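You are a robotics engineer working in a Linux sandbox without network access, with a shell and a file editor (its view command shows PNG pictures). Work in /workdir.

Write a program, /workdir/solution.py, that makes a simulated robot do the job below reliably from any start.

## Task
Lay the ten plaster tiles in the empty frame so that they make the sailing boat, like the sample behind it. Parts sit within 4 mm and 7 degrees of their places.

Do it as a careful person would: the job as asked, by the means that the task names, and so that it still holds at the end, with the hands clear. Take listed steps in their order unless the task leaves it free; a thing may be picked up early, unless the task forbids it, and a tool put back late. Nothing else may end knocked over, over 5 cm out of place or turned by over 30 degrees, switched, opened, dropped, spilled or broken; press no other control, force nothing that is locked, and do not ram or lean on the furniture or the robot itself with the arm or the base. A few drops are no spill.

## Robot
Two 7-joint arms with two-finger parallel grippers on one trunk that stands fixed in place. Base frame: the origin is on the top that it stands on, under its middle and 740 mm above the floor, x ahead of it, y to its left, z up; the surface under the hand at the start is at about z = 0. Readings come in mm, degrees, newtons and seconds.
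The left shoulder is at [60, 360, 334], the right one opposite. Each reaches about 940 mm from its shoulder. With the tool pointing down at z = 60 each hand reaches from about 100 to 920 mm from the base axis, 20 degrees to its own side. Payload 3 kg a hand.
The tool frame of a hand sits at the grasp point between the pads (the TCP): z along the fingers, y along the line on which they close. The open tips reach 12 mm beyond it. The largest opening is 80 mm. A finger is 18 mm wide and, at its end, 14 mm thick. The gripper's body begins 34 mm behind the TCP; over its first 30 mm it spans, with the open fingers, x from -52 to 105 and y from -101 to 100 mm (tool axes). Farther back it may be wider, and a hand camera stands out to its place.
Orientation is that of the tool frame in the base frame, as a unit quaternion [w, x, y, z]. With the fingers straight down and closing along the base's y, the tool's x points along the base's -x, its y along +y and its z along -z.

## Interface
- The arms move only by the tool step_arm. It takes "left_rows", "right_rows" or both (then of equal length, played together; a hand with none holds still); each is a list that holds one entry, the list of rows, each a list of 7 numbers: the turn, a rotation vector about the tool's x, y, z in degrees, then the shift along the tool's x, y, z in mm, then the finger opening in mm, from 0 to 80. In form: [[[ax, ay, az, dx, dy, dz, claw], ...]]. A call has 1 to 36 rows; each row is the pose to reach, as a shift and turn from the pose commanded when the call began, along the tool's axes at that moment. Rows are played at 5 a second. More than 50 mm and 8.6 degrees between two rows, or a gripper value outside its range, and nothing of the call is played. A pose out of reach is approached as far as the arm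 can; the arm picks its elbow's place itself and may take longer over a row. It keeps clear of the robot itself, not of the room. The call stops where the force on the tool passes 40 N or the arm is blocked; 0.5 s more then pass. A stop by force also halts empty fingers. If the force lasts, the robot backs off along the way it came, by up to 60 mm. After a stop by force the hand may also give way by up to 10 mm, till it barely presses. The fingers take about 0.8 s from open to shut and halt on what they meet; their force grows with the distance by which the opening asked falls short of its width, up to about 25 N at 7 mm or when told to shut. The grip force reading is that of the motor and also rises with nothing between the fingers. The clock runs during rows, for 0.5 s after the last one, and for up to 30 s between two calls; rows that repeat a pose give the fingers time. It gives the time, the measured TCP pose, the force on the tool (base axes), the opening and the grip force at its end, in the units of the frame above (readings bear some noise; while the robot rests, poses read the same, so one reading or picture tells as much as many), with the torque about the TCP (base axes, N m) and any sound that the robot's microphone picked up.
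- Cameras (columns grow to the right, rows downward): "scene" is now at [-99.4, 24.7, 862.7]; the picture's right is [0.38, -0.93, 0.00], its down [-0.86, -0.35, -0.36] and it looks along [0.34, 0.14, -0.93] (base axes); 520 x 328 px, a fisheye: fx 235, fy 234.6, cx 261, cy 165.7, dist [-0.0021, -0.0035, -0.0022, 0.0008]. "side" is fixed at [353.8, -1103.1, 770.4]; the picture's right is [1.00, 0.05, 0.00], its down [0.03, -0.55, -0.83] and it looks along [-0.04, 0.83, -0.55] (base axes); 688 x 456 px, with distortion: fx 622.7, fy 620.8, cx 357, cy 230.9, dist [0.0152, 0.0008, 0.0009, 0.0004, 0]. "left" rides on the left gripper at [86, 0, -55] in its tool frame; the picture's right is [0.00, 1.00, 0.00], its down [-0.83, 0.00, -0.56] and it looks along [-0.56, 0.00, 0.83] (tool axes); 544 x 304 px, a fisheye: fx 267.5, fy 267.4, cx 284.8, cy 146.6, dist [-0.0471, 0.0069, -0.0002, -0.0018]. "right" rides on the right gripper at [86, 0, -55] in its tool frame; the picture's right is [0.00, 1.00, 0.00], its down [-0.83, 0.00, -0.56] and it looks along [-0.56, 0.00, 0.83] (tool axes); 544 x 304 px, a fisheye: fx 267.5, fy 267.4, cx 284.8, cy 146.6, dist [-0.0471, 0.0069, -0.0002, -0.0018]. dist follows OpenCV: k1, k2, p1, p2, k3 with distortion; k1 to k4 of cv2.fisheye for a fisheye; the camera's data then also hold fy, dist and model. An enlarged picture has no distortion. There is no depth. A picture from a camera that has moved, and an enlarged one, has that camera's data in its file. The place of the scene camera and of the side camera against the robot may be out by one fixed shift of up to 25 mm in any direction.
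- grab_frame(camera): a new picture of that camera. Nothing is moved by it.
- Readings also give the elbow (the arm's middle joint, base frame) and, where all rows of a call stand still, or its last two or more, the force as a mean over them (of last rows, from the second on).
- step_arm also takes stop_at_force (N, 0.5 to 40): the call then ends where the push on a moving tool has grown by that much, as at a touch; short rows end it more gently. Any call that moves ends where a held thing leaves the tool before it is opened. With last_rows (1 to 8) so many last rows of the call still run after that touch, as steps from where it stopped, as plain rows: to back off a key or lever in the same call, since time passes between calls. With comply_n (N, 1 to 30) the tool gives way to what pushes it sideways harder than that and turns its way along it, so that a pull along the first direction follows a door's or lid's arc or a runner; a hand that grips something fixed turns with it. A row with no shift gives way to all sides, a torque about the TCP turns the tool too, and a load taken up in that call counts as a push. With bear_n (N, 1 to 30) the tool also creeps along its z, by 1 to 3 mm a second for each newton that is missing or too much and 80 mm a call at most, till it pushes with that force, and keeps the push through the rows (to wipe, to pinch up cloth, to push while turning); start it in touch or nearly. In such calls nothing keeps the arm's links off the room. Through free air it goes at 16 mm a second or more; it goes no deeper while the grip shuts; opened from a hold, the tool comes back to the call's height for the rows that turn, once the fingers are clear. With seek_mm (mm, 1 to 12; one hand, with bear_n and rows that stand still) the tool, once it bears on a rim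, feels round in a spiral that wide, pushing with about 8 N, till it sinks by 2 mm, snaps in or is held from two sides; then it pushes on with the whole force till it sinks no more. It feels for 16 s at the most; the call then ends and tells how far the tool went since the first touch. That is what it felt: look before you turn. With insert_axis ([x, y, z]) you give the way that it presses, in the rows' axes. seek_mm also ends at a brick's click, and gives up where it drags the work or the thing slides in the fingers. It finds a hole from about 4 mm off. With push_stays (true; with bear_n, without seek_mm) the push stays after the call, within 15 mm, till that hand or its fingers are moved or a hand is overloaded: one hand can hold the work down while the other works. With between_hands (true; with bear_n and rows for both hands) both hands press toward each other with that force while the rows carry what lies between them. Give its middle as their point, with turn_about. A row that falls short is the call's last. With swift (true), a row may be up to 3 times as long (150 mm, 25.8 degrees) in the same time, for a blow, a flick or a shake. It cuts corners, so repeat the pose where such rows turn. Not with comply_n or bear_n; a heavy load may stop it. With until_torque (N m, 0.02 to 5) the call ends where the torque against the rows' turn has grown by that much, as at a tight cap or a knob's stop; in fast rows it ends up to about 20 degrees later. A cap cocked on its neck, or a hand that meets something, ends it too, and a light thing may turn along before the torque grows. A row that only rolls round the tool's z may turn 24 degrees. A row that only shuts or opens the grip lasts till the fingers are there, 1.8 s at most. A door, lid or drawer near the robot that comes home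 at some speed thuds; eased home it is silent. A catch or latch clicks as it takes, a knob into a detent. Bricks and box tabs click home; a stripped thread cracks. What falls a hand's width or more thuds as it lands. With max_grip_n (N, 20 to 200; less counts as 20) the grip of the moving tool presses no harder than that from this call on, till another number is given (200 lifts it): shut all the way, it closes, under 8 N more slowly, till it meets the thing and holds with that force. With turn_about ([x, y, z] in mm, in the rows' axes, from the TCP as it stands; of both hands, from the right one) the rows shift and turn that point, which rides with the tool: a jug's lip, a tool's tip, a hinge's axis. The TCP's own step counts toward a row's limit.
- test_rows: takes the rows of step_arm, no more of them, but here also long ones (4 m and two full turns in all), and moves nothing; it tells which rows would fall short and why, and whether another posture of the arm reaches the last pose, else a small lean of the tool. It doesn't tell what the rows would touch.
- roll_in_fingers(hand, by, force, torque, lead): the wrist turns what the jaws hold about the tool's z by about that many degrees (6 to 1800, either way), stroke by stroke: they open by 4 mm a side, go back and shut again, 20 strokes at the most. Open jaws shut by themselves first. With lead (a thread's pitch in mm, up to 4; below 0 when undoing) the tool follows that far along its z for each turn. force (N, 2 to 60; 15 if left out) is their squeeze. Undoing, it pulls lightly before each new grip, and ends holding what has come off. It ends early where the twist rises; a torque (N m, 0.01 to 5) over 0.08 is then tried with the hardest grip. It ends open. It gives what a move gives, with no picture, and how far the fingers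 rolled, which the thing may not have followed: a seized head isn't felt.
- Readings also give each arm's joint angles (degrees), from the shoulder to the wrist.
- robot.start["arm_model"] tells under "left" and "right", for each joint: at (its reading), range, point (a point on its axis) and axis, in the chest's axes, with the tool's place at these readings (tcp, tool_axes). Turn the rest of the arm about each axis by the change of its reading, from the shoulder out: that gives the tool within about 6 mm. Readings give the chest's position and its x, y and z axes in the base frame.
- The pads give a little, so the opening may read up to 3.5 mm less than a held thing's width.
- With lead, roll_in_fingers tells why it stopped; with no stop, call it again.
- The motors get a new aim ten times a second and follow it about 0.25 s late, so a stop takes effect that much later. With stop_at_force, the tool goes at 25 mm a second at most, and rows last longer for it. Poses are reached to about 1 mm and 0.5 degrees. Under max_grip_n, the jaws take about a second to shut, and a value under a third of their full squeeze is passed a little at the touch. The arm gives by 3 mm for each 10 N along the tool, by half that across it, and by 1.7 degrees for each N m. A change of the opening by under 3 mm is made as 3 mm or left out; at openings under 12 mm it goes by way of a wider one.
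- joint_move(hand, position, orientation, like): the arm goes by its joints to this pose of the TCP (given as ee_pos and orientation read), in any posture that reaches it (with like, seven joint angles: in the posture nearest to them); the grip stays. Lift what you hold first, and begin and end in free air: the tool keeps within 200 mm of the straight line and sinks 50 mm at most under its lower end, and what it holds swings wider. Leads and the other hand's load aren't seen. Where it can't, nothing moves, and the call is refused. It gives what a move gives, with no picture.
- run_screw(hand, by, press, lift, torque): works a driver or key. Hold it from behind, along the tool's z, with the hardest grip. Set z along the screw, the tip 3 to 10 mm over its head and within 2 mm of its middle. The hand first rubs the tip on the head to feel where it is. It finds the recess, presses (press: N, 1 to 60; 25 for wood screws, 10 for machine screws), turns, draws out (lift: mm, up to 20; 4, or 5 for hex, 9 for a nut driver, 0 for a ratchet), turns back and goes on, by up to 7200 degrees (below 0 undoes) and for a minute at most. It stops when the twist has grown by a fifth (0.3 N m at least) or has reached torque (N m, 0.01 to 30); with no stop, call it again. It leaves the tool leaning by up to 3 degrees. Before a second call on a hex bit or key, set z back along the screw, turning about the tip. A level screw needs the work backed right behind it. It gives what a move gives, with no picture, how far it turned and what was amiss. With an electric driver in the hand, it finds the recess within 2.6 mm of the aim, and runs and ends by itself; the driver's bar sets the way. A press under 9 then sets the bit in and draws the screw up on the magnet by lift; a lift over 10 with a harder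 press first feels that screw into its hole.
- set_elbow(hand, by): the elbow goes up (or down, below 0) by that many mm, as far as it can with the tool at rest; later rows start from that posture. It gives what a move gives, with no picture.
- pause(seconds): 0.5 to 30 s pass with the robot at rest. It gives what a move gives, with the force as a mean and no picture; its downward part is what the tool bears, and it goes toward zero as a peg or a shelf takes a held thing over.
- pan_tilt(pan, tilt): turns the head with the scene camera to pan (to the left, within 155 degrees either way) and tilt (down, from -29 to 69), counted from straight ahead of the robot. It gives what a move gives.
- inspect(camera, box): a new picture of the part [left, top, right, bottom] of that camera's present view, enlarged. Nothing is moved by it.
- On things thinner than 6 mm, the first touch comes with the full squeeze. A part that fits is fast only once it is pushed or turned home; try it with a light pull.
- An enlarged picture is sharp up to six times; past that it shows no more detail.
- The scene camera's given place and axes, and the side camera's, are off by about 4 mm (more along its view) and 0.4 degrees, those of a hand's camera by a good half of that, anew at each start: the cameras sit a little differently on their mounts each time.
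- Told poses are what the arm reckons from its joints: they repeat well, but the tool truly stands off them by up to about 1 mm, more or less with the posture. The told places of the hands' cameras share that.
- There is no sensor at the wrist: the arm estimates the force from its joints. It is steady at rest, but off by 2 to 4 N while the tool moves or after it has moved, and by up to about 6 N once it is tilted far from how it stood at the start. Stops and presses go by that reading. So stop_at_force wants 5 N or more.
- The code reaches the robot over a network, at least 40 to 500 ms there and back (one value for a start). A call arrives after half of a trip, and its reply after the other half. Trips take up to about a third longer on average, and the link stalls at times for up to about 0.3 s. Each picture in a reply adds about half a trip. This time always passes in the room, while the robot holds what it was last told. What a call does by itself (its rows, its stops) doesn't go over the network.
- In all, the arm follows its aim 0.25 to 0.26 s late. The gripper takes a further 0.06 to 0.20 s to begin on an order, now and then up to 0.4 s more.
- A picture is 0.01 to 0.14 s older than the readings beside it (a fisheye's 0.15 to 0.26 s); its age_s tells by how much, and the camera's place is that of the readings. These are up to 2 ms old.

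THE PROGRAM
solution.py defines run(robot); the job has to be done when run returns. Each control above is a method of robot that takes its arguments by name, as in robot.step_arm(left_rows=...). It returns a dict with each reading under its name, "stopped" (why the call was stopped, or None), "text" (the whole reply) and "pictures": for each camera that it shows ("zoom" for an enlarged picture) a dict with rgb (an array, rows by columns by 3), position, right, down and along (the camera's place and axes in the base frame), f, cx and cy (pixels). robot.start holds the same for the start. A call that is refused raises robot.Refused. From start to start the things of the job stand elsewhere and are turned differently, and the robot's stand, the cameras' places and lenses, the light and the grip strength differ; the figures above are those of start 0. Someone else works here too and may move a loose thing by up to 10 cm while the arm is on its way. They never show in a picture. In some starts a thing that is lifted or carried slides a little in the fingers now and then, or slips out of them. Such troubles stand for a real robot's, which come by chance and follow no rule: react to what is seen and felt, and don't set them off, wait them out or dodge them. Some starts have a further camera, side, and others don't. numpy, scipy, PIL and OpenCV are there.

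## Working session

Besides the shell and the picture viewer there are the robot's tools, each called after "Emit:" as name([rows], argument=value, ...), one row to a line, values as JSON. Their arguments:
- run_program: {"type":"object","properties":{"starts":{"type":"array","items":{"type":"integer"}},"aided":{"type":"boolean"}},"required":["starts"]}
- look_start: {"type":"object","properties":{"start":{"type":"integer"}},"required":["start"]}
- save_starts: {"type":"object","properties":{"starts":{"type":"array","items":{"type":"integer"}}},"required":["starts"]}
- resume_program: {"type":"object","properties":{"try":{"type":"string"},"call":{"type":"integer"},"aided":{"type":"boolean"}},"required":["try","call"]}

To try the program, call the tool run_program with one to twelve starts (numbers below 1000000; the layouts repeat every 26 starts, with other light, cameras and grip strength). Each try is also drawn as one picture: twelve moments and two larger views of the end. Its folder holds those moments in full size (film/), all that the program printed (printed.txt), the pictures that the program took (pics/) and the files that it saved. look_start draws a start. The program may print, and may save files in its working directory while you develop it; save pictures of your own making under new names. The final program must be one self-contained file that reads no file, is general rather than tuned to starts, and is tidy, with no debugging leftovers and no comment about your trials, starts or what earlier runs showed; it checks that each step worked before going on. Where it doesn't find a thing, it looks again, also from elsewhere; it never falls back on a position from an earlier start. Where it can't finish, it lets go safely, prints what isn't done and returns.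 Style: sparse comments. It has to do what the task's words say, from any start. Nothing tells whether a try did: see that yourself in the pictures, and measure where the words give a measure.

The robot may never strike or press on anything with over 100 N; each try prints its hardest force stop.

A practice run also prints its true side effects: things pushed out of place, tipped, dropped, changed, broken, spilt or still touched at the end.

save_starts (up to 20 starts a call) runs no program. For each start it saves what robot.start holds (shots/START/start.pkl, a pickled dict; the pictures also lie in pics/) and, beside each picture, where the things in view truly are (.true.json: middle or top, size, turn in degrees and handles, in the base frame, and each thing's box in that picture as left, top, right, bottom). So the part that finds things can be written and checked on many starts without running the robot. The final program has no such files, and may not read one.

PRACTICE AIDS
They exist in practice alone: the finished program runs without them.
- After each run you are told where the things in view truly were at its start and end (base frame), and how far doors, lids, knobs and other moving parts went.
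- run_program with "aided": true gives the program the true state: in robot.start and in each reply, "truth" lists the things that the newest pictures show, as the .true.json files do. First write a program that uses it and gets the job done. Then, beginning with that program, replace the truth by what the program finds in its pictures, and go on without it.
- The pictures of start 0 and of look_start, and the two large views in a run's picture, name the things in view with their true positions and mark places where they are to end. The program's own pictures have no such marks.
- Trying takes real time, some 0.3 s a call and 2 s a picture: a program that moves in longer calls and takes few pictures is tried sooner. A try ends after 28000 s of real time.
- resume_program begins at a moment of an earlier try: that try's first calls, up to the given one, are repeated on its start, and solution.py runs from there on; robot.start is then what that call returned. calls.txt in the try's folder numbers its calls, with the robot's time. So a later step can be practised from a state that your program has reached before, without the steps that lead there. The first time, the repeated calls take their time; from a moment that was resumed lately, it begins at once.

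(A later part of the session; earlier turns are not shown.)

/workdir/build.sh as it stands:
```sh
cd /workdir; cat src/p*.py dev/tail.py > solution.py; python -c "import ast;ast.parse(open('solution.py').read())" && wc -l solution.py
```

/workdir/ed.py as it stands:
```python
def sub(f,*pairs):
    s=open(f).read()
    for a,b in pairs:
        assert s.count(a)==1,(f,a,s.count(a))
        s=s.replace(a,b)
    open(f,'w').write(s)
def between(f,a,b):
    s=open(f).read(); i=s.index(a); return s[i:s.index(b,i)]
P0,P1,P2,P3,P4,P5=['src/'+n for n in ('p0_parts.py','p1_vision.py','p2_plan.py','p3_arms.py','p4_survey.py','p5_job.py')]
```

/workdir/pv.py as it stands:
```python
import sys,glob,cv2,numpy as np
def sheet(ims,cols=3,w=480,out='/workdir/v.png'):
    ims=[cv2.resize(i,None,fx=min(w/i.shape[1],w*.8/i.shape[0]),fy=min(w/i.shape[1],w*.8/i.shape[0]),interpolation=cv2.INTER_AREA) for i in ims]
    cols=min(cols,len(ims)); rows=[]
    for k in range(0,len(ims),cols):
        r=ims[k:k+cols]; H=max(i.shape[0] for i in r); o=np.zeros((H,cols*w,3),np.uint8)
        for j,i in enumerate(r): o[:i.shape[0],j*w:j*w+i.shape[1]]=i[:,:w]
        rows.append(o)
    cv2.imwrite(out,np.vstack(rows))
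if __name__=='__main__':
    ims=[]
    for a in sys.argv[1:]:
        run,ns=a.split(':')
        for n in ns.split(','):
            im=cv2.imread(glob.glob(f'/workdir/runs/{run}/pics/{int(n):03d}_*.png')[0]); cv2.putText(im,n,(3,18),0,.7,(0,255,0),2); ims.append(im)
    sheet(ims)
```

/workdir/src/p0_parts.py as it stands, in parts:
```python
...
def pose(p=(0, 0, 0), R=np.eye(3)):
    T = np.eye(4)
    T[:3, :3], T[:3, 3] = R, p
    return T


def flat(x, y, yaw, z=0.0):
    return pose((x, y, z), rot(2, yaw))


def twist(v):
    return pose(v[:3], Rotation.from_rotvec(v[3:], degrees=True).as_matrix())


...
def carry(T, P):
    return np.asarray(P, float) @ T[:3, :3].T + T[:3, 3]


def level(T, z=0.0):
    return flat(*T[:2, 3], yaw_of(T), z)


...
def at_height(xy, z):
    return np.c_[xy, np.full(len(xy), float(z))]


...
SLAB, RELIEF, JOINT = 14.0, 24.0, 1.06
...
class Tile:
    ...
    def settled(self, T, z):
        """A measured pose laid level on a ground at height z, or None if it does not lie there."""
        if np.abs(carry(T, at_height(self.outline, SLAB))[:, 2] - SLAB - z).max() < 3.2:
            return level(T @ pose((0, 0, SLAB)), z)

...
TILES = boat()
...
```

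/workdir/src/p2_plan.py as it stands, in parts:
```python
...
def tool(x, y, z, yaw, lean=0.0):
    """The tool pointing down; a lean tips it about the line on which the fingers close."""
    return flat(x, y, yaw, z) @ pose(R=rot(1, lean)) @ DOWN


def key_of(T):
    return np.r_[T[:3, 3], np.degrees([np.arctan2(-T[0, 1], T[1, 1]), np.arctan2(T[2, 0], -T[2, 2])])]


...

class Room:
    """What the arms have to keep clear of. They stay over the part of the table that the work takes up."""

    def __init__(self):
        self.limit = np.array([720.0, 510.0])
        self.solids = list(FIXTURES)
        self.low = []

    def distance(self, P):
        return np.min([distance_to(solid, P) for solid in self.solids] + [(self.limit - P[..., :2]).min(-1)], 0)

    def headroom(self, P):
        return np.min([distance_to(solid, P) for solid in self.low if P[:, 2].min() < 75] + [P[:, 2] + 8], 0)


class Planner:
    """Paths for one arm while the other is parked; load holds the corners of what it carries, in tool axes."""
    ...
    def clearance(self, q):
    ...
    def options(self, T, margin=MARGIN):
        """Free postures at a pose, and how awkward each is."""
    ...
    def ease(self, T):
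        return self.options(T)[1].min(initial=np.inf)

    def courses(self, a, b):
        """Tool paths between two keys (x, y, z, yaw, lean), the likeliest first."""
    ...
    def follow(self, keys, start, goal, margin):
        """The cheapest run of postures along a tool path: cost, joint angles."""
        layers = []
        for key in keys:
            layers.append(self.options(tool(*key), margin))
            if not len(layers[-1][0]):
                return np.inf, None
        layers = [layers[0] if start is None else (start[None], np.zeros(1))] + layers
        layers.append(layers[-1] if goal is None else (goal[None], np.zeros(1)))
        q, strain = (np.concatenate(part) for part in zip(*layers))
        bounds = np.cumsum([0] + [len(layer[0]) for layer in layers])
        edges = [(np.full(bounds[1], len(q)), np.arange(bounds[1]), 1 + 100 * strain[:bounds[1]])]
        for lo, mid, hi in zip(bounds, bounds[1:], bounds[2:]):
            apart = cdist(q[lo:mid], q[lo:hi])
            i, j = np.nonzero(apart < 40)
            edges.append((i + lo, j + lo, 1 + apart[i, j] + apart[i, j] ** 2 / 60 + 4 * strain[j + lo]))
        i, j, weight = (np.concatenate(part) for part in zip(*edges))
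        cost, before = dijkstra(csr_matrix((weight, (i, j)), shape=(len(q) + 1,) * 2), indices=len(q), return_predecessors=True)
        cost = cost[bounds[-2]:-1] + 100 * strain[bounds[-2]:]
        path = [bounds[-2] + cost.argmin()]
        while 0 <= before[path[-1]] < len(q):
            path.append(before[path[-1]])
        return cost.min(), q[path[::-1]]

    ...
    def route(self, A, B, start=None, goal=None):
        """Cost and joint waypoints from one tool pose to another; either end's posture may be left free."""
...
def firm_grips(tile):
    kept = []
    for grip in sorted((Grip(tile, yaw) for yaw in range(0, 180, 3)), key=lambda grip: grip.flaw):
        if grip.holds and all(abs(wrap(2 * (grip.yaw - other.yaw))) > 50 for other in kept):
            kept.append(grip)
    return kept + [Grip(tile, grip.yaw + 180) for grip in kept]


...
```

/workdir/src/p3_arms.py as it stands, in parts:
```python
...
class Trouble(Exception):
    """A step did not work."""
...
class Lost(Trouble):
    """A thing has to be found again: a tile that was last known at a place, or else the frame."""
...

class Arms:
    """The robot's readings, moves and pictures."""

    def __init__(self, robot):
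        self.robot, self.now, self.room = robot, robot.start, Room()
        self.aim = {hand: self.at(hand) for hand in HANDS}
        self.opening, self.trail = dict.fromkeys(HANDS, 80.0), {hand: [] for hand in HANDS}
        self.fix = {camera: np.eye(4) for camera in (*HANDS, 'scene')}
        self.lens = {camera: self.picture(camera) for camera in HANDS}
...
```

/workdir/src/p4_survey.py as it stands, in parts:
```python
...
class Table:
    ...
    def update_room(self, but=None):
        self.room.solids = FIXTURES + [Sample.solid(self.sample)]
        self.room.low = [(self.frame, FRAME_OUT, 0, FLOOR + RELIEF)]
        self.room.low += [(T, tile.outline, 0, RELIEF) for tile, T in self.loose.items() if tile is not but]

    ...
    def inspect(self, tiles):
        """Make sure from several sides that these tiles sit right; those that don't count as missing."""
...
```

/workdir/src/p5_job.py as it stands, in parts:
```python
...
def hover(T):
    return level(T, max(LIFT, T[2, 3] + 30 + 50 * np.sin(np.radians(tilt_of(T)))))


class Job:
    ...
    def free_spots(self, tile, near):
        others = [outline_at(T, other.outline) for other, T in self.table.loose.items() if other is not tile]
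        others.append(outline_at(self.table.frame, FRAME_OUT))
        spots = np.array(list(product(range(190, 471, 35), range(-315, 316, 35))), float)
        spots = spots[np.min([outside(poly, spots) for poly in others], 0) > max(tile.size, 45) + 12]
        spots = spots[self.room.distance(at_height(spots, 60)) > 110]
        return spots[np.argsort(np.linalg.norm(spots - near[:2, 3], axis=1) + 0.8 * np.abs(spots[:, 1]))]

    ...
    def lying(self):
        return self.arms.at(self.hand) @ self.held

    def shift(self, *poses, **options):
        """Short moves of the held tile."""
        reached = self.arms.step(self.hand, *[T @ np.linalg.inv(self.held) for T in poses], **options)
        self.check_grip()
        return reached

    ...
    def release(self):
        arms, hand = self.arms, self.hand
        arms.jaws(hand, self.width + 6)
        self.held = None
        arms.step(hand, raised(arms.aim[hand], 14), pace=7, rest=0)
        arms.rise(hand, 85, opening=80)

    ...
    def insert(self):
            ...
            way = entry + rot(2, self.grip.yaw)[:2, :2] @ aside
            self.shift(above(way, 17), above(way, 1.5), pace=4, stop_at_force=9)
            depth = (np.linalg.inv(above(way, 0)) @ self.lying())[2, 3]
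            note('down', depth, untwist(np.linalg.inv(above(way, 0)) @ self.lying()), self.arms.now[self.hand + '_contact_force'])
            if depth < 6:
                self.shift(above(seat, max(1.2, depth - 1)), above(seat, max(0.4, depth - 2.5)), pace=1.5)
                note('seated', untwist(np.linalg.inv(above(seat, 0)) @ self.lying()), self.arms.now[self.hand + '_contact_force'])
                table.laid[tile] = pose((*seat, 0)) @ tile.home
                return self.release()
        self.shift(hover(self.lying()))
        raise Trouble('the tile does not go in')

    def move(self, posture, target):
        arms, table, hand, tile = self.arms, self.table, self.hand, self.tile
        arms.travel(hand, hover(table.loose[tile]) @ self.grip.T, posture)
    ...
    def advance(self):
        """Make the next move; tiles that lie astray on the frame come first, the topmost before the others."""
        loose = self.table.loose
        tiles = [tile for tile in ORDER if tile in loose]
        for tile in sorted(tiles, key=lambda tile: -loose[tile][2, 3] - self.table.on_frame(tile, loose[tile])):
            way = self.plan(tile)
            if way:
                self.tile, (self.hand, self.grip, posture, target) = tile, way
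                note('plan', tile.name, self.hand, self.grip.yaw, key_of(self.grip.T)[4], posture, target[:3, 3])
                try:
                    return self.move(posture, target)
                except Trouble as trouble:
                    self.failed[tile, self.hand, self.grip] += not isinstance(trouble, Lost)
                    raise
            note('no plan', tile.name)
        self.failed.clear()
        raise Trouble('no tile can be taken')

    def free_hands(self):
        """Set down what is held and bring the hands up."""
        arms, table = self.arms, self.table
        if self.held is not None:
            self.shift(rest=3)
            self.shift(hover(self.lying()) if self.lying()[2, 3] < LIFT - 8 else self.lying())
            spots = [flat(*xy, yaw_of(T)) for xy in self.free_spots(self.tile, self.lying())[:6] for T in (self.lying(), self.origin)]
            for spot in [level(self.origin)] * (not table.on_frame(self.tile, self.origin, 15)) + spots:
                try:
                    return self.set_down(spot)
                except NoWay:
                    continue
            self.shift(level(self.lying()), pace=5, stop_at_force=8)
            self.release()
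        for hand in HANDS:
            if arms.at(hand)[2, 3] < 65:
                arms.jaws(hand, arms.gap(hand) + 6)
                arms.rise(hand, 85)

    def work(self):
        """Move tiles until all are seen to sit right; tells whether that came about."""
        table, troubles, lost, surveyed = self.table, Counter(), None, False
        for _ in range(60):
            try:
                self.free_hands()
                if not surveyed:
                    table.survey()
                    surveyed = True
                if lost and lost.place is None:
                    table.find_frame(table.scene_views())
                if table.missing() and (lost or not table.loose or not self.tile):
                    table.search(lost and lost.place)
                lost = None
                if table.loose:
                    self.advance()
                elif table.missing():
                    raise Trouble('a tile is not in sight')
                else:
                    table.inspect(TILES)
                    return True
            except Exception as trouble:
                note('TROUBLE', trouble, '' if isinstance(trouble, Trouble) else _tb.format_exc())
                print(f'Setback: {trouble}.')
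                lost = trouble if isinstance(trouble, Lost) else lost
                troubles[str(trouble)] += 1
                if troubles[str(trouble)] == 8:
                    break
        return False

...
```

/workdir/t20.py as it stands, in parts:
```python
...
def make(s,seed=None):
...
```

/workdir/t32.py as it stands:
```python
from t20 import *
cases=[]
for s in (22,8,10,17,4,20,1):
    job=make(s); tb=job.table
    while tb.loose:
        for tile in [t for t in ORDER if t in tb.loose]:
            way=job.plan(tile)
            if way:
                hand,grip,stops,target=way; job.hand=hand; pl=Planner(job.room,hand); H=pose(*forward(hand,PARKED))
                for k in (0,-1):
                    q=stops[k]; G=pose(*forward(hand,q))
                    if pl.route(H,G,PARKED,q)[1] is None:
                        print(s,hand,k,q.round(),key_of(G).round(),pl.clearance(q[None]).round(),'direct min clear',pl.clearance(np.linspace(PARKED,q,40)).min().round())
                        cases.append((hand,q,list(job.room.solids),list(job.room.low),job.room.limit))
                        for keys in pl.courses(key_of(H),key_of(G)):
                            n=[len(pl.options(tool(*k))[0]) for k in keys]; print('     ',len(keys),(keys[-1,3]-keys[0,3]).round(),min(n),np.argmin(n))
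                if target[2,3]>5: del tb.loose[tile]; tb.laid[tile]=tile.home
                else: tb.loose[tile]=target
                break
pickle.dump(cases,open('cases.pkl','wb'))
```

```bash
cd /workdir; grep -v -E 'seats|found' runs/026_start80/log.txt | sed 's/  */ /g; s/np.float64//g' | cut -c1-165 | head -90
```

```text
[12 p6 11s] scene frame 0.65
[23 p9 35s] calibrated left [-0.03 0.19 0.5 0.07 0.02 -0.1 0.23 0.11 0.14] 0.44 3
[36 p12 58s] calibrated right [ 1.74 -0.66 -1.62 -0.22 0. 0.03 -0.51 -1.85 -0.02] 0.3 3
[36 p12 58s] plan orange-fish sea tile right 180 0.0 [ 60.46 45.41 8. 89.81 -8. 45.34 -178. ] [195.66 -69.68 14. ]
[39 p13 68s] look orange-fish sea tile 0.75 [-0.71 -1.76 -0.21 0. -0. -0.07]
[44 p13 76s] grip 13.7 14.77 [-0.12 0.08 -0.2 -0.04 0.25 -0.14] [0.4, -1.4, 0.8]
[45 p14 76s] gripped 0.95 [-0.18 0.44 -0.08 -0.03 -0.07 -0.39] [0.25 0.31 0.24 0.3 0.24 0.61] 1
[46 p14 78s] STOPPED step_arm stopped in row 6 (right hand): the held thing left the tool; the commanded pose is now the measured one
[46 p14 78s] TROUBLE the orange-fish sea tile slipped out 
[56 p17 93s] locate orange-fish sea tile 0.65 [(0.64), (0.65), (0.65), (0.64)] [326.44 290.58 -0.69 -1.42 -1.12 95.53] 1.61
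[56 p17 93s] plan orange-fish sea tile right 180 0.0 [ 44.56 50.21 28.58 87.81 -28.92 49.47 -192. ] [195.66 -69.68 14. ]
[60 p18 101s] look orange-fish sea tile 0.71 [-0.38 0.29 -0.21 0. 0. 0.16]
[65 p18 108s] grip 13.7 14.77 [ 0.31 -0.07 -0.1 -0.16 -0.01 0.18] [0.4, 1.2, -1.1]
[66 p19 108s] gripped 1.0 [ 0.06 -0.01 -0.06 -0.03 -0.12 -0.07] [0.27 0.31 0.25 0.3 0.25 0.62] 1
[72 p20 117s] held 0.68 0.7 [ 0.07 -0.07 -5.27 0.16 3.78 8.88] h0 0.39
[73 p21 117s] frame 0.97 [-0.19 0.42 -0.13 0.02 -0.03 -0.17] [0.31 0.08 0.16 0.13 0.12 0.13]
[73 p21 117s] TROUBLE the tile is not seen in the fingers 
[89 p21 144s] STOPPED step_arm stopped in row 7 (right hand): the force on the tool changed by as much as was asked; the commanded pose now l
[92 p21 148s] plan white-fish sea tile left 339 0.0 [ 40.26 58.01 22.78 70.26 -23.29 56.14 -192. ] [276.57 -89.74 13.88]
[99 p22 161s] look white-fish sea tile 0.74 [ 2.87 4.17 -0.1 -0. 0.01 -0.42]
[104 p22 169s] grip 15.5 16.77 [-0.15 -0.28 0.1 -0.02 0.16 0.01] [-0.3, -0.4, -1.1]
[105 p23 169s] gripped 0.94 [-0.08 0.62 -0.1 0. -0.05 -1.37] [0.35 0.19 0.24 0.3 0.27 0.29] 1
[111 p24 180s] held 0.83 0.52 [ 0.2 -0.67 0.14 -0.08 -2.06 -0.86] h0 0.83
[112 p25 180s] frame 0.97 [-0.96 -0.13 0.13 -0.04 0.03 0.21] [0.39 0.1 0.2 0.13 0.13 0.19]
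[114 p26 183s] held 0.88 0.52 [-0.13 -0.24 0.95 0.07 -1.64 -0.9 ] h0 0.87
[115 p27 183s] frame 0.96 [0.44 0.21 0.01 0.02 0.03 0.23] [0.36 0.11 0.14 0.13 0.12 0.15]
[116 p27 186s] down 1.47 [-0.27 -0.07 1.47 0.05 0.14 -0.24] [0.5, 0.6, -0.4]
[117 p27 188s] seated [-0.46 0.44 0.97 0.16 0.02 -0.13] [-1.2, 3.6, 0.9]
[122 p29 192s] frame 0.96 [-0.2 -0.83 -0.2 0.05 0.06 -0.54] [0.08 0.08 0.09 0.1 0.08 0.07]
[122 p29 192s] check 1 white-fish s 0.95 [ 1. -0.42 -0.09 -0. 0.11 -0.3 ] 0.17 [0.37 0.25 0.45 0.5 0.43 0.39]
[122 p29 192s] plan shell wave tile left 180 0.0 [67.16 57.73 1.9 66.41 -1.94 55.89 38. ] [180.89 -40.17 13.89]
[125 p30 197s] look shell wave tile 0.63 [ 2.99 -0.57 -0.17 -0. 0. 0.31]
[130 p30 204s] grip 16.9 17.1 [ 0.4 0.13 -0.1 0.11 -0.03 -0.1 ] [-0.4, 0.0, 0.6]
[131 p31 204s] gripped 1.0 [ 0.22 -0.84 0.03 -0.02 0.03 0.41] [0.29 0.3 0.29 0.3 0.29 0.83] 1
[136 p32 213s] held 0.96 0.7 [-0.23 1.16 -3.31 -0.04 2.51 -0.58] h0 0.96
[137 p33 213s] frame 0.81 [ 0.78 -0.12 0.4 -0.04 -0.06 -0.06] [0.24 0.15 0.16 0.13 0.13 0.15]
[139 p34 215s] held 0.9 0.7 [-0.11 0.72 -1.28 0.12 7.41 -2.37] h0 0.9
[140 p35 215s] frame 0.77 [-0.07 0.32 0.12 0.01 -0. -0.02] [0.26 0.15 0.14 0.12 0.12 0.14]
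[140 p35 215s] frame again 0.77 0.77 [-0.06 0.31 0.13 0.01 -0. -0.03]
[141 p35 218s] STOPPED step_arm stopped in row 3 (left hand): the force on the tool changed by as much as was asked; the commanded pose now li
[141 p35 218s] down 22.78 [ 1.49 0.5 22.78 -0.07 -3.44 -1.31] [1.3, -1.0, -1.9]
[143 p36 220s] held 0.9 0.7 [-0.04 -0.21 0.18 0.06 14.22 -5.62] h0 0.34
[144 p37 220s] frame 0.79 [-0.3 0.15 -0.33 -0.02 0. 0.06] [0.31 0.17 0.13 0.12 0.12 0.14]
[144 p37 220s] frame again 0.79 0.79 [-0.32 0.15 -0.33 -0.02 -0. 0.05]
[144 p37 220s] TROUBLE the tile is not seen in the fingers 
[151 p38 233s] held 0.91 0.7 [-0.18 -1.22 0.28 0.55 12.28 -5. ] h0 0.35
[153 p38 238s] STOPPED step_arm stopped in row 10 (left hand): the force on the tool changed by as much as was asked; the commanded pose now l
[156 p38 242s] plan shell wave tile left 228 0.0 [67.84 57.3 0.99 67.18 -1.01 55.52 86. ] [181.37 -39.91 14.05]
[159 p39 245s] look shell wave tile 0.56 [-1.09 -0.74 -0.14 -0. -0. 3.5 ]
[164 p39 252s] grip 14.8 15.52 [ 0.37 0.37 -0.2 0.04 -0.23 -0.07] [-0.7, -0.7, -0.6]
[165 p40 252s] gripped 0.98 [ 0.4 0.01 -0.03 -0.01 -0.08 -0.58] [0.31 0.28 0.29 0.3 0.29 0.8 ] 1
[170 p41 261s] held 0.95 0.52 [0.01 0.41 1.03 0.05 0.16 0.31] h0 0.95
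[171 p42 261s] frame 0.88 [ 0.09 -0.08 0.06 -0.03 0.03 -0.01] [0.19 0.19 0.17 0.14 0.13 0.15]
[173 p43 263s] held 0.93 0.7 [-0.01 0.23 1.16 0.14 3.1 -0.78] h0 0.93
[174 p44 263s] frame 0.85 [-0.07 -0.08 -0.18 0.01 -0.03 0.09] [0.26 0.24 0.2 0.13 0.13 0.21]
[175 p44 264s] STOPPED step_arm stopped in row 2 (left hand): the force on the tool changed by as much as was asked; the commanded pose now li
[175 p44 264s] down 19.12 [ 0.31 2.27 19.12 1.9 -1.65 -0.88] [0.5, 0.5, -1.2]
[177 p45 266s] held 0.93 0.7 [ 0.01 0.09 1.16 0.1 3.11 -0.61] h0 0.93
[178 p46 266s] frame 0.5 [ 0.09 1.77 0.25 0.05 -0.02 0.51] [0.39 0.48 0.33 0.15 0.14 0.33]
[178 p46 266s] frame again 0.5 0.81 [ 0.06 -3.78 0.02 0.02 -0.01 0.96]
[179 p46 269s] STOPPED step_arm stopped in row 4 (left hand): the force on the tool changed by as much as was asked; the commanded pose now li
[179 p46 269s] down 20.26 [ 1.01 -0.04 20.26 -0.55 -0.17 0.17] [-0.2, 0.8, 2.8]
[181 p47 271s] held 0.95 0.7 [ 0.02 0.24 1.41 0.11 3.01 -0.7 ] h0 0.95
[182 p48 271s] frame 0.8 [-0.03 -0.29 0.15 -0.01 -0. -0.05] [0.26 0.26 0.19 0.14 0.13 0.22]
[182 p48 271s] frame again 0.8 0.8 [-0.03 -0.29 0.15 -0.01 -0. -0.05]
[183 p48 274s] STOPPED step_arm stopped in row 2 (left hand): the force on the tool changed by as much as was asked; the commanded pose now li
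[183 p48 274s] down 20.64 [-0.25 0.45 20.64 0. 0.42 0.14] [-0.4, 0.8, 3.5]
[185 p49 275s] held 0.95 0.7 [ 0.02 -0.11 1.25 0.11 2.97 -0.96] h0 0.95
[186 p50 275s] frame 0.85 [ 0.05 0.23 -0.15 0.01 0.01 0.1 ] [0.3 0.27 0.22 0.14 0.13 0.24]
[187 p50 277s] STOPPED step_arm stopped in row 3 (left hand): the force on the tool changed by as much as was asked; the commanded pose now li
[187 p50 277s] down 20.42 [ 0.11 -0.66 20.42 0.09 -0.03 -0.36] [1.5, 1.9, 2.3]
[188 p50 278s] TROUBLE the tile does not go in 
[194 p51 288s] held 0.96 0.52 [-0. 0.04 0.18 0.11 2.1 -1. ] h0 0.96
[199 p51 296s] plan shell wave tile left 132 0.0 [67.09 57.1 2.11 67.59 -2.15 55.35 -6. ] [180.61 -45.12 13.94]
[202 p52 301s] look shell wave tile 0.62 [ 0.17 0.71 -0.17 0.01 -0. -1.07]
[207 p52 308s] grip 14.8 15.52 [-0.07 0.03 -0.2 -0.09 0.07 0.15] [0.4, -0.8, -0.6]
[208 p53 308s] gripped 0.96 [ 0.39 -0.45 -0.01 -0.02 -0.03 1.56] [0.3 0.24 0.29 0.29 0.29 0.52] 1
[213 p54 317s] held 0.99 0.52 [ 0.05 1.03 -1.24 0.01 0.89 -0.13] h0 0.99
[214 p55 317s] frame 0.81 [ 0.12 -0.1 0.07 -0.05 0.02 -0.05] [0.18 0.15 0.13 0.11 0.12 0.14]
[216 p56 319s] held 0.86 0.52 [ 0.04 0.76 -1.12 -0.03 -0.31 0.07] h0 0.86
[217 p57 319s] frame 0.86 [-0.08 0.24 0.05 -0.01 -0.02 0.06] [0.22 0.14 0.12 0.1 0.13 0.14]
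[218 p57 322s] STOPPED step_arm stopped in row 3 (left hand): the force on the tool changed by as much as was asked; the commanded pose now li
[218 p57 322s] down 17.49 [ 0.09 0.83 17.49 -0.03 0.06 0.05] [0.9, 0.4, -0.6]
[220 p58 323s] held 0.83 0.7 [ 0. 0.86 -1.62 -0.07 0.15 0.63] h0 0.83
[221 p59 323s] frame 0.84 [ 0.14 -0.27 -0.01 -0.03 -0.01 0.01] [0.22 0.12 0.12 0.1 0.13 0.13]
[222 p59 326s] STOPPED step_arm stopped in row 3 (left hand): the force on the tool changed by as much as was asked; the commanded pose now li
[222 p59 326s] down 16.68 [-0.19 -0.21 16.68 0.04 -0.26 0.19] [0.4, 1.5, 0.9]
[224 p60 327s] held 0.84 0.52 [ 0.03 0.59 -1.22 -0.09 1.83 0.91] h0 0.84
[225 p61 327s] frame 0.86 [-0.03 0.12 0.13 0.02 -0. -0.03] [0.23 0.14 0.13 0.1 0.13 0.14]
[226 p61 330s] STOPPED step_arm stopped in row 4 (left hand): the force on the tool changed by as much as was asked; the commanded pose now li
```

View /workdir/runs/026_start80/film.png

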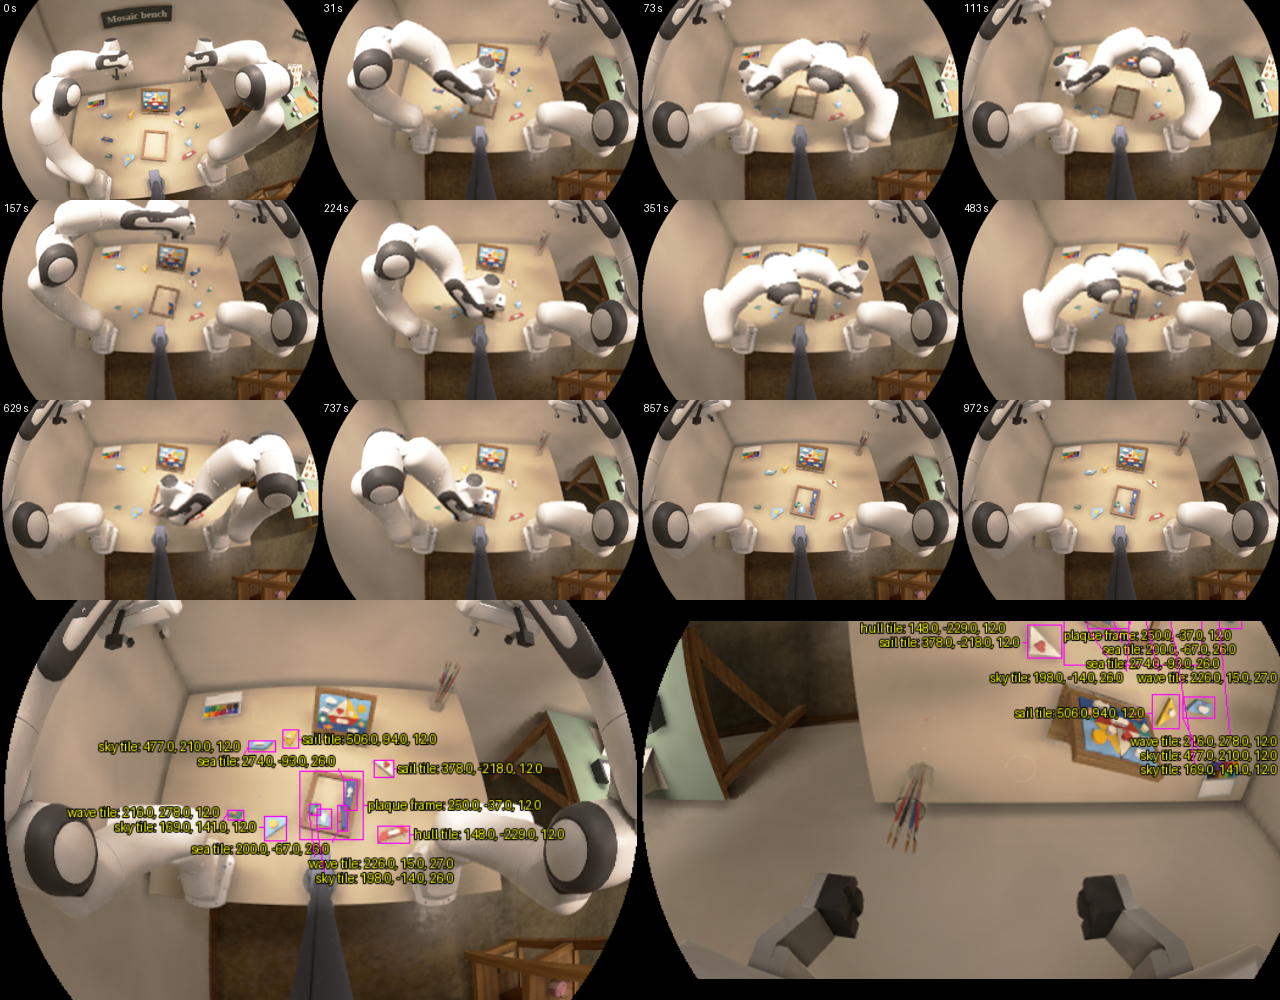

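```bash
cd /workdir; sed -n 66,90p runs/026_start80/calls.txt | tr '\n' ';'; cat > t34.py <<'E'
from t20 import *
job=make(80); tb=job.table; tile=TILES[0]
tb.loose[tile]=flat(326.44,290.58,95.53); tb.update_room(tile)
grip=[gr for gr in firm_grips(tile) if gr.yaw==180][0]; hand='right'
pl=Planner(job.room,hand,grip.load)
A,B=hover(tb.loose[tile])@grip.T,hover(tb.frame@tile.home)@grip.T
c,stops=pl.route(A,B); print(c,stops,pl.clearance(stops),key_of(A),key_of(B))
held=np.linalg.inv(grip.T)@grip.pinch@twist(np.array([0,0,-5.3,0,0,0]))@np.linalg.inv(grip.pinch)
print(pl.route(B,A,stops[-1])[0])
for keys in pl.courses(key_of(B),key_of(A)):
    n=[len(pl.options(tool(*k))[0]) for k in keys]; print('     ',len(keys),(keys[-1,3]-keys[0,3]).round(),min(n),np.argmin(n),pl.follow(keys,stops[-1],None,12)[0])
for xy in job.free_spots(tile,B)[:6]:
    print(xy,[ (pl.ease(flat(*xy,y,52)@grip.T),pl.route(B,flat(*xy,y,52)@grip.T,stops[-1])[0]) for y in (-15,95.5)])
E
python t34.py
```

```text
66 108.8 s inspect;67 110.7 s step_arm;68 112.3 s joint_move;69 113.9 s joint_move;70 116.1 s joint_move;71 117.2 s step_arm;72 117.4 s inspect;73 118.3 s grab_frame;74 119.7 s step_arm;75 120.8 s step_arm;76 122.4 s step_arm;77 124.0 s step_arm;78 125.5 s step_arm;79 127.2 s step_arm;80 128.7 s step_arm;81 130.4 s step_arm;82 131.9 s step_arm;83 133.6 s step_arm;84 135.2 s step_arm;85 136.8 s step_arm;86 138.3 s step_arm;87 140.0 s step_arm;88 141.5 s step_arm;89 143.7 s step_arm;90 145.2 s step_arm;483.7294238622827 [[  44.5    50.25   28.64   87.77  -28.98   49.5  -192.  ]
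 [  52.11   29.82   14.7   119.61  -13.73   32.13 -164.  ]
 [  73.71    0.41   -8.38  169.47    0.34   10.13 -100.  ]] [59.   59.   24.25] [326.44 290.58  78.9  -84.47   0.  ] [194.67 -68.11  78.9  165.     0.  ]
248.61759195347028
      20 111.0 18 19 248.61759195347028
      20 111.0 18 19 248.61759195347028
      21 111.0 18 20 248.04735795854577
      21 111.0 18 20 250.3331102065663
      31 -249.0 8 28 inf
      31 -249.0 8 28 inf
      31 -249.0 8 28 inf
      31 -249.0 9 28 inf
[295. 105.] [(np.float64(0.0008538889154039445), np.float64(83.93958533366111)), (np.float64(0.27660244526957956), np.float64(218.75674186940168))]
[330. 105.] [(np.float64(0.001252643399325642), np.float64(86.8206219679215)), (np.float64(0.35791819855701396), np.float64(238.69032200021127))]
[365. 105.] [(np.float64(0.0008720859907245707), np.float64(96.35302062218643)), (np.float64(0.4523561498582886), np.float64(261.61733355116115))]
[ 295. -210.] [(np.float64(4.902969168360309), inf), (np.float64(5.053848261595918), np.float64(1177.093032655514))]
[295. 140.] [(np.float64(0.0008504049222875875), np.float64(92.62934197556653)), (np.float64(0.2420397737564718), np.float64(212.64193399609164))]
[330. 140.] [(np.float64(0.0010596954445853516), np.float64(95.5252034205949)), (np.float64(0.3186447859455694), np.float64(231.08322900273077))]
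```

```bash
cd /workdir; cat > solution.py <<'E'
def run(robot):
    r = robot.pause(seconds=0.5)
    print([r[k] for k in ('right_joint angles', 'left_joint angles', 'right_ee_pos', 'right_orientation')])
E
```

```text
(no output)
```

Emit:
resume_program(try="026_start80", call=76)

```text
start 80: the program ran to its end; ended at 124 s after 1 calls; force stops 0; side effects: bt sea l is still touched; picture: runs/027_start80/film.png
truly, at the start (base frame, mm): plaque frame middle [250.0, -32.0, 12.0], turned -15.0 degrees; sea tile middle [333.0, 288.0, 12.0], turned 70.0 degrees; sea tile middle [483.0, -264.0, 12.0], turned 122.0 degrees; wave tile middle [336.0, -346.0, 12.0], turned 149.0 degrees; wave tile middle [216.0, 278.0, 12.0], turned -105.0 degrees; hull tile middle [148.0, -229.0, 12.0], turned 106.0 degrees; sail tile middle [378.0, -218.0, 12.0], turned -2.0 degrees; sail tile middle [506.0, 94.0, 12.0], turned -144.0 degrees; sky tile middle [231.0, -258.0, 12.0], turned -55.0 degrees; sky tile middle [524.0, 297.0, 12.0], turned -116.0 degrees; sky tile middle [169.0, 141.0, 12.0], turned 0.0 degrees; art brush middle [703.0, -475.0, 125.0], turned 5.0 degrees; art brush middle [710.0, -485.0, 126.0], turned 8.0 degrees; art brush middle [695.0, -508.0, 126.0], turned -72.0 degrees; art brush middle [705.0, -502.0, 126.0], turned -41.0 degrees; tall glass middle [688.0, -489.0, 75.0], turned -90.0 degrees
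truly, at the end (base frame, mm): plaque frame middle [250.0, -32.0, 12.0], turned -15.0 degrees; sea tile middle [200.0, -70.0, 62.0], turned -6.0 degrees; sea tile middle [483.0, -264.0, 12.0], turned 122.0 degrees; wave tile middle [336.0, -346.0, 12.0], turned 149.0 degrees; wave tile middle [216.0, 278.0, 12.0], turned -105.0 degrees; hull tile middle [148.0, -229.0, 12.0], turned 106.0 degrees; sail tile middle [378.0, -218.0, 12.0], turned -2.0 degrees; sail tile middle [506.0, 94.0, 12.0], turned -144.0 degrees; sky tile middle [231.0, -258.0, 12.0], turned -55.0 degrees; sky tile middle [524.0, 297.0, 12.0], turned -116.0 degrees; sky tile middle [169.0, 141.0, 12.0], turned 0.0 degrees; sample plaque middle [551.0, -85.0, 93.0], turned -101.0 degrees
[[63.3, 0.3, 1.4, 169.8, -1.3, 9.6, -99.4], [-0.2, -34.9, 0.2, 114.9, 0.0, 100.2, -0.1], [195.6, -69.8, 78.9], [-0.001, 0.992, -0.127, 0.003]]
```

```bash
cd /workdir; sh build.sh; cat > t34.py <<'E'
from t20 import *
job=make(80); tb=job.table; tile=TILES[0]; tb.sample=flat(551,-85,-101)
tb.loose.pop(tile); tb.update_room()
grip=[gr for gr in firm_grips(tile) if gr.yaw==180][0]; hand='right'
pl=Planner(job.room,hand,grip.load); q=np.array([63.3, 0.3, 1.4, 169.8, -1.3, 9.6, -99.4])
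B=pose([195.6, -69.8, 78.9],Rotation.from_quat([0.992, -0.127, 0.003,-0.001]).as_matrix()); A=flat(326.44,290.58,95.53,52)@grip.T
print(pl.route(B,A,q)[0],pl.clearance(q[None]))
o=pl.options(tool(*key_of(B)))[0]; print(o[np.argsort(np.linalg.norm(o-q,axis=1))][:4])
for keys in pl.courses(key_of(B),key_of(A)):
    n=[len(pl.options(tool(*k))[0]) for k in keys]; print('     ',len(keys),(keys[-1,3]-keys[0,3]).round(),min(n),np.argmin(n),pl.follow(keys,q,None,12)[0])
E
python t34.py
```

```text
1624 solution.py
inf [21.6]
[[  24.96    0.37   39.3   169.68   -3.2     9.98  -98.  ]
 [ 109.24    0.39  -44.12  169.7    -0.29    9.96 -100.  ]
 [  -4.08    0.8    67.48  169.64   -6.1    10.04  -96.  ]
 [ 135.39    0.83  -69.4   169.69    2.62    9.98 -102.  ]]
      20 110.0 18 19 inf
      20 110.0 18 19 inf
      21 110.0 18 20 inf
      21 110.0 18 20 inf
      31 -250.0 8 28 inf
      31 -250.0 8 28 inf
      31 -250.0 8 28 inf
      31 -250.0 9 28 inf
```

```bash
cd /workdir; python - <<'E'
from ed import *
sub(P2,("""class Room:""",'''def distances(a, b):
    """How far postures lie apart; with the upper arm upright, the first and third joint trade at little cost."""
    trade = np.subtract.outer(a[:, 0] - a[:, 2], b[:, 0] - b[:, 2]) ** 2 / 2
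    free = 1 - np.clip(np.maximum.outer(np.abs(a[:, 1]), np.abs(b[:, 1])) / 8, 0.4, 1) ** 2
    return np.sqrt(np.maximum(0, cdist(a, b, 'sqeuclidean') - free * trade))


class Room:'''),("apart = cdist(q[lo:mid], q[lo:hi])","apart = distances(q[lo:mid], q[lo:hi])"))
sub(P3,('''class Arms:''','''class Blocked(Lost):
    """Something lies in the way in the frame."""


class Arms:'''))
sub(P5,("""                return self.release()
        self.shift(hover(self.lying()))
        raise Trouble('the tile does not go in')
""","""                return self.release()
            if depth > SLAB + 2:
                break
        self.shift(hover(self.lying()))
        raise Blocked(f'the {tile.name} does not go in', table.frame)
"""),
("+= not isinstance(trouble, Lost)","+= type(trouble) is not Lost"),
("""            self.shift(level(self.lying()), pace=5, stop_at_force=8)
            self.release()
""","""            place = level(self.lying())
            self.shift(place, pace=5, stop_at_force=8)
            self.release()
            raise Lost(f'the {self.tile.name} was put down where it was', place)
"""),
("""                if lost and lost.place is None:
""","""                if isinstance(lost, Blocked):
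                    table.inspect(TILES)
                if lost and lost.place is None:
"""))
E
python t34.py | head -1; python t32.py 2>&1 | tail -1; for s in 88 93 94; do echo == $s; grep -B7 -A3 'does not sit' runs/026_start$s/log.txt | sed 's/  */ /g; s/np.float64//g' | cut -c1-175; done; grep -B4 'did not close' runs/026_start93/log.txt| sed 's/  */ /g' | cut -c1-175
```

```text
277.76100610067783 [21.6]
IndexError: invalid index to scalar variable.
== 88
[346 p108 446s] check 1 hull tile 0.63 [-0.29 -1.47 0.36 0.03 -0.19 -1.16] 0.55 [0.27 0.17 0.43 0.5 0.47 0.26]
[346 p108 446s] check 1 flower sail 0.67 [-0.17 2.16 0.09 -0. -0.12 0.53] 0.16 [0.36 0.65 0.49 0.49 0.48 0.57]
[350 p110 451s] frame 1.0 [ 0.08 -0.08 0.04 0.02 -0.2 0.01] [0.12 0.08 0.12 0.13 0.11 0.08]
[355 p112 458s] frame 0.97 [-0.15 -0.71 -0.1 0.16 0.13 -0.15] [0.09 0.09 0.18 0.11 0.11 0.07]
[355 p112 458s] check 2 flower sail 0.58 [ 1.82 -3.27 -2.84 -0.64 0.33 0.56] 3.32 [0.36 0.27 0.41 1.03 1.06 0.3 ]
[359 p114 463s] frame 0.99 [-0.08 0.62 0.12 -0.21 -0.02 0.16] [0.11 0.07 0.12 0.1 0.12 0.06]
[359 p114 463s] check 3 flower sail 0.71 [ 0.34 -0.85 1.9 2.41 -2.68 0.86] 3.22 [0.22 0.24 0.27 0.74 0.88 0.23]
[359 p114 463s] TROUBLE a tile does not sit right 
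[368 p117 477s] locate flower sail tile 0.58 [(0.55), (0.55), (0.55), (0.32)] [ 213.45 -82.11 15.83 -4.54 -0.91 -179.64] 2.96
[368 p117 477s] plan flower sail tile left 30 0.0 [ 65.09 16. 5.13 143.17 -3.95 20.94 -76. ] [213.88 -83.41 13.93]
[371 p118 481s] look flower sail tile 0.38 [-0.48 -0.59 -0.02 0. 0.57 0.13]
== 93
[428 p124 533s] check 2 large-cloud 0.99 [-0.53 1.07 0.46 0.07 1. 1. ] 1.16 [0.45 0.47 0.59 0.64 0.94 0.72]
[428 p124 533s] check 2 sun sky tile 0.81 [ 0.61 1. 0.74 -1.64 1.63 -0.3 ] 1.81 [0.16 0.27 0.32 0.58 0.52 0.4 ]
[428 p124 533s] check 2 heart sail t 0.99 [ 0.99 0.06 1.29 -0.4 -1.16 -0.19] 1.8 [0.15 0.3 0.32 0.65 0.96 0.23]
[428 p124 533s] check 2 flower sail 1.0 [ 2.31 0.47 0.92 -0.49 0.23 0.11] 1.13 [0.17 0.21 0.26 0.55 0.73 0.23]
[433 p126 540s] frame 0.95 [-0.14 0.95 0.63 0.01 0.12 0.01] [0.11 0.07 0.13 0.12 0.11 0.07]
[433 p126 540s] check 3 star wave ti 0.76 [-0.38 -0.33 2.23 -1.45 2.45 -0.97] 3.72 [0.27 0.51 0.45 1.88 1.15 0.68]
[433 p126 540s] check 3 hull tile 0.93 [ 0.34 -1.27 2.14 -2.94 -0.19 0.2 ] 2.89 [0.17 0.26 0.22 1.11 0.29 0.12]
[433 p126 540s] TROUBLE a tile does not sit right 
[443 p129 554s] locate star wave tile 0.56 [(0.58), (0.58), (0.58), (0.33)] [ 270.93 -121.9 13.83 4.1 -0.88 -125.21] 3.41
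[449 p131 564s] frame 0.81 [-0.33 -0.64 -0.75 -0.15 -0. 0.02] [0.09 0.11 0.19 0.11 0.11 0.07]
[454 p133 571s] frame 0.9 [ 0.42 -0.06 0.58 0.25 -0.09 0.01] [0.08 0.1 0.17 0.11 0.11 0.07]
== 94
[414 p113 558s] check 1 sun sky tile 1.0 [-0.09 -1.43 0.77 0.28 0.25 0.17] 1.12 [0.14 0.18 0.29 0.48 0.41 0.21]
[414 p113 558s] check 1 hull tile 0.66 [-4.26 0.91 0.02 -0.01 -0.13 -0.61] 0.14 [0.39 0.18 0.42 0.49 0.39 0.29]
[418 p115 563s] frame 1.0 [-0.39 -0.3 0.12 0.04 0.03 -0.02] [0.11 0.07 0.11 0.11 0.11 0.07]
[422 p117 567s] frame 0.92 [ 0.15 0.13 -0.03 -0.01 0.03 0.04] [0.1 0.06 0.14 0.13 0.11 0.06]
[422 p117 567s] check 2 hull tile 0.87 [-3.68 0.39 2.01 -1.77 0.47 -0.97] 2.76 [0.17 0.35 0.3 1.73 0.56 0.19]
[427 p119 575s] frame 0.99 [-0.08 -0.15 0.05 -0.03 -0.03 -0.04] [0.14 0.08 0.12 0.13 0.09 0.07]
[427 p119 575s] check 3 hull tile 0.79 [-3.55 -0.19 2.44 -5.84 -0.53 -0.67] 4.01 [0.18 0.52 0.41 2.62 0.66 0.2 ]
[427 p119 575s] TROUBLE a tile does not sit right 
[437 p122 592s] locate hull tile 0.59 [(0.58), (0.57), (0.58), (0.58)] [ 257.68 -2.35 14.38 -1.28 2.67 -153.73] 2.15
[437 p122 592s] plan hull tile left 0 0.0 [ 60.44 10.15 0.82 153.31 -0.51 16.54 -92. ] [253.95 -3.6 13.93]
[441 p123 599s] look hull tile 0.53 [ 1.21 -0.04 0.44 -0.05 -0.94 -0.16]
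[228 p68 286s] check 1 star wave ti 0.96 [ 1.11 -0.3 -0.05 0. -0.01 0.42] 0.06 [0.47 0.48 0.48 0.5 0.49 1.28]
[228 p68 286s] plan sun sky tile right 192 0.0 [ 41.27 18.8 33.6 143.56 -27.25 22.93 -82. ] [ 322.2 -146.46 13.56]
[231 p69 291s] look sun sky tile 0.28 [ 1.22 -0.28 -0.03 0. 0.01 -0.08]
[236 p69 297s] grip 0.0 27.33 [ 0.5 -0.49 0.3 0. 0. 0.05] [-0.9, -0.2, 0.9]
[236 p69 297s] TROUBLE the fingers did not close on the relief 
```

```bash
cd /workdir; grep -A8 'did not close' runs/026_start93/log.txt| sed 's/  */ /g' | cut -c1-175; python t22.py 026_start93:231,243 2>&1 | cut -c1-150; ls runs/026_start93/pics | sed -n '139,144p'
```

```text
[236 p69 297s] TROUBLE the fingers did not close on the relief 
[238 p69 300s] plan sun sky tile right 237 0.0 [ 39.27 19.21 35.23 143.49 -28.77 23.24 -126. ] [ 322.2 -146.46 13.56]
[241 p70 304s] look sun sky tile 0.82 [-37.39 35.06 -0.03 0. 0.01 4.95]
[241 p70 304s] plan sun sky tile right 237 0.0 [ 21.85 36.79 56.74 133.55 -54.73 37.83 -110. ] [ 322.2 -146.46 13.56]
[246 p71 308s] look sun sky tile 0.83 [-0.2 -0.49 -0.06 -0.01 -0. 0.04]
[251 p71 314s] grip 27.0 27.33 [ 0.07 -0.35 0.3 -0.31 -0.15 -0.09] [-1.4, -1.5, 1.7]
[252 p72 314s] gripped 0.99 [-0.08 0. -0.08 0.08 -0.12 0.06] [0.2 0.1 0.26 0.25 0.26 0.25] 1
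[259 p73 323s] held 0.97 0.52 [-0.03 -0.66 -0.54 0.23 -0.35 0.19] h0 0.97
[260 p74 323s] frame 0.91 [-0.3 -0.55 0.1 0.01 -0.03 0. ] [0.09 0.1 0.19 0.1 0.1 0.06]
026_start93 231 7 0.99 [146.3  91.7   0.    0.    0.  -10. ] -> [147.   91.2  -0.    0.    0.  -11.3]
026_start93 231 7 0.39 [153.9  90.7   0.    0.    0.  -11.2] -> [151.3  90.4  -0.1   0.    0.  -11.3]
Traceback (most recent call last):
  File "/workdir/t22.py", line 11, in <module>
    r=max(rs,key=lambda r:r['out'][1]); T=r['out'][0]; th=r['obj']
ValueError: max() iterable argument is empty
253_right.json
253_right.png
260_zoom.json
260_zoom.png
261_right.json
261_right.png
```

```bash
cd /workdir; python - <<'E'
from ed import *
sub(P0,("""        if np.abs(carry(T, at_height(self.outline, SLAB))[:, 2] - SLAB - z).max() < 3.2:
""","""        heights = carry(T, at_height(self.outline, SLAB))[:, 2] - SLAB - z
        if -3.5 < heights.min() and heights.max() < 4.5:
"""))
E
sh build.sh; python t20.py 2 10 22 17 | grep -E 'left \[|APPROACH|NO PLAN' | grep -v flawed
```

```text
1642 solution.py
2 left [] moves 11 11s
10 left [] moves 11 8s
22 left [] moves 12 13s
17 left [] moves 11 10s
```

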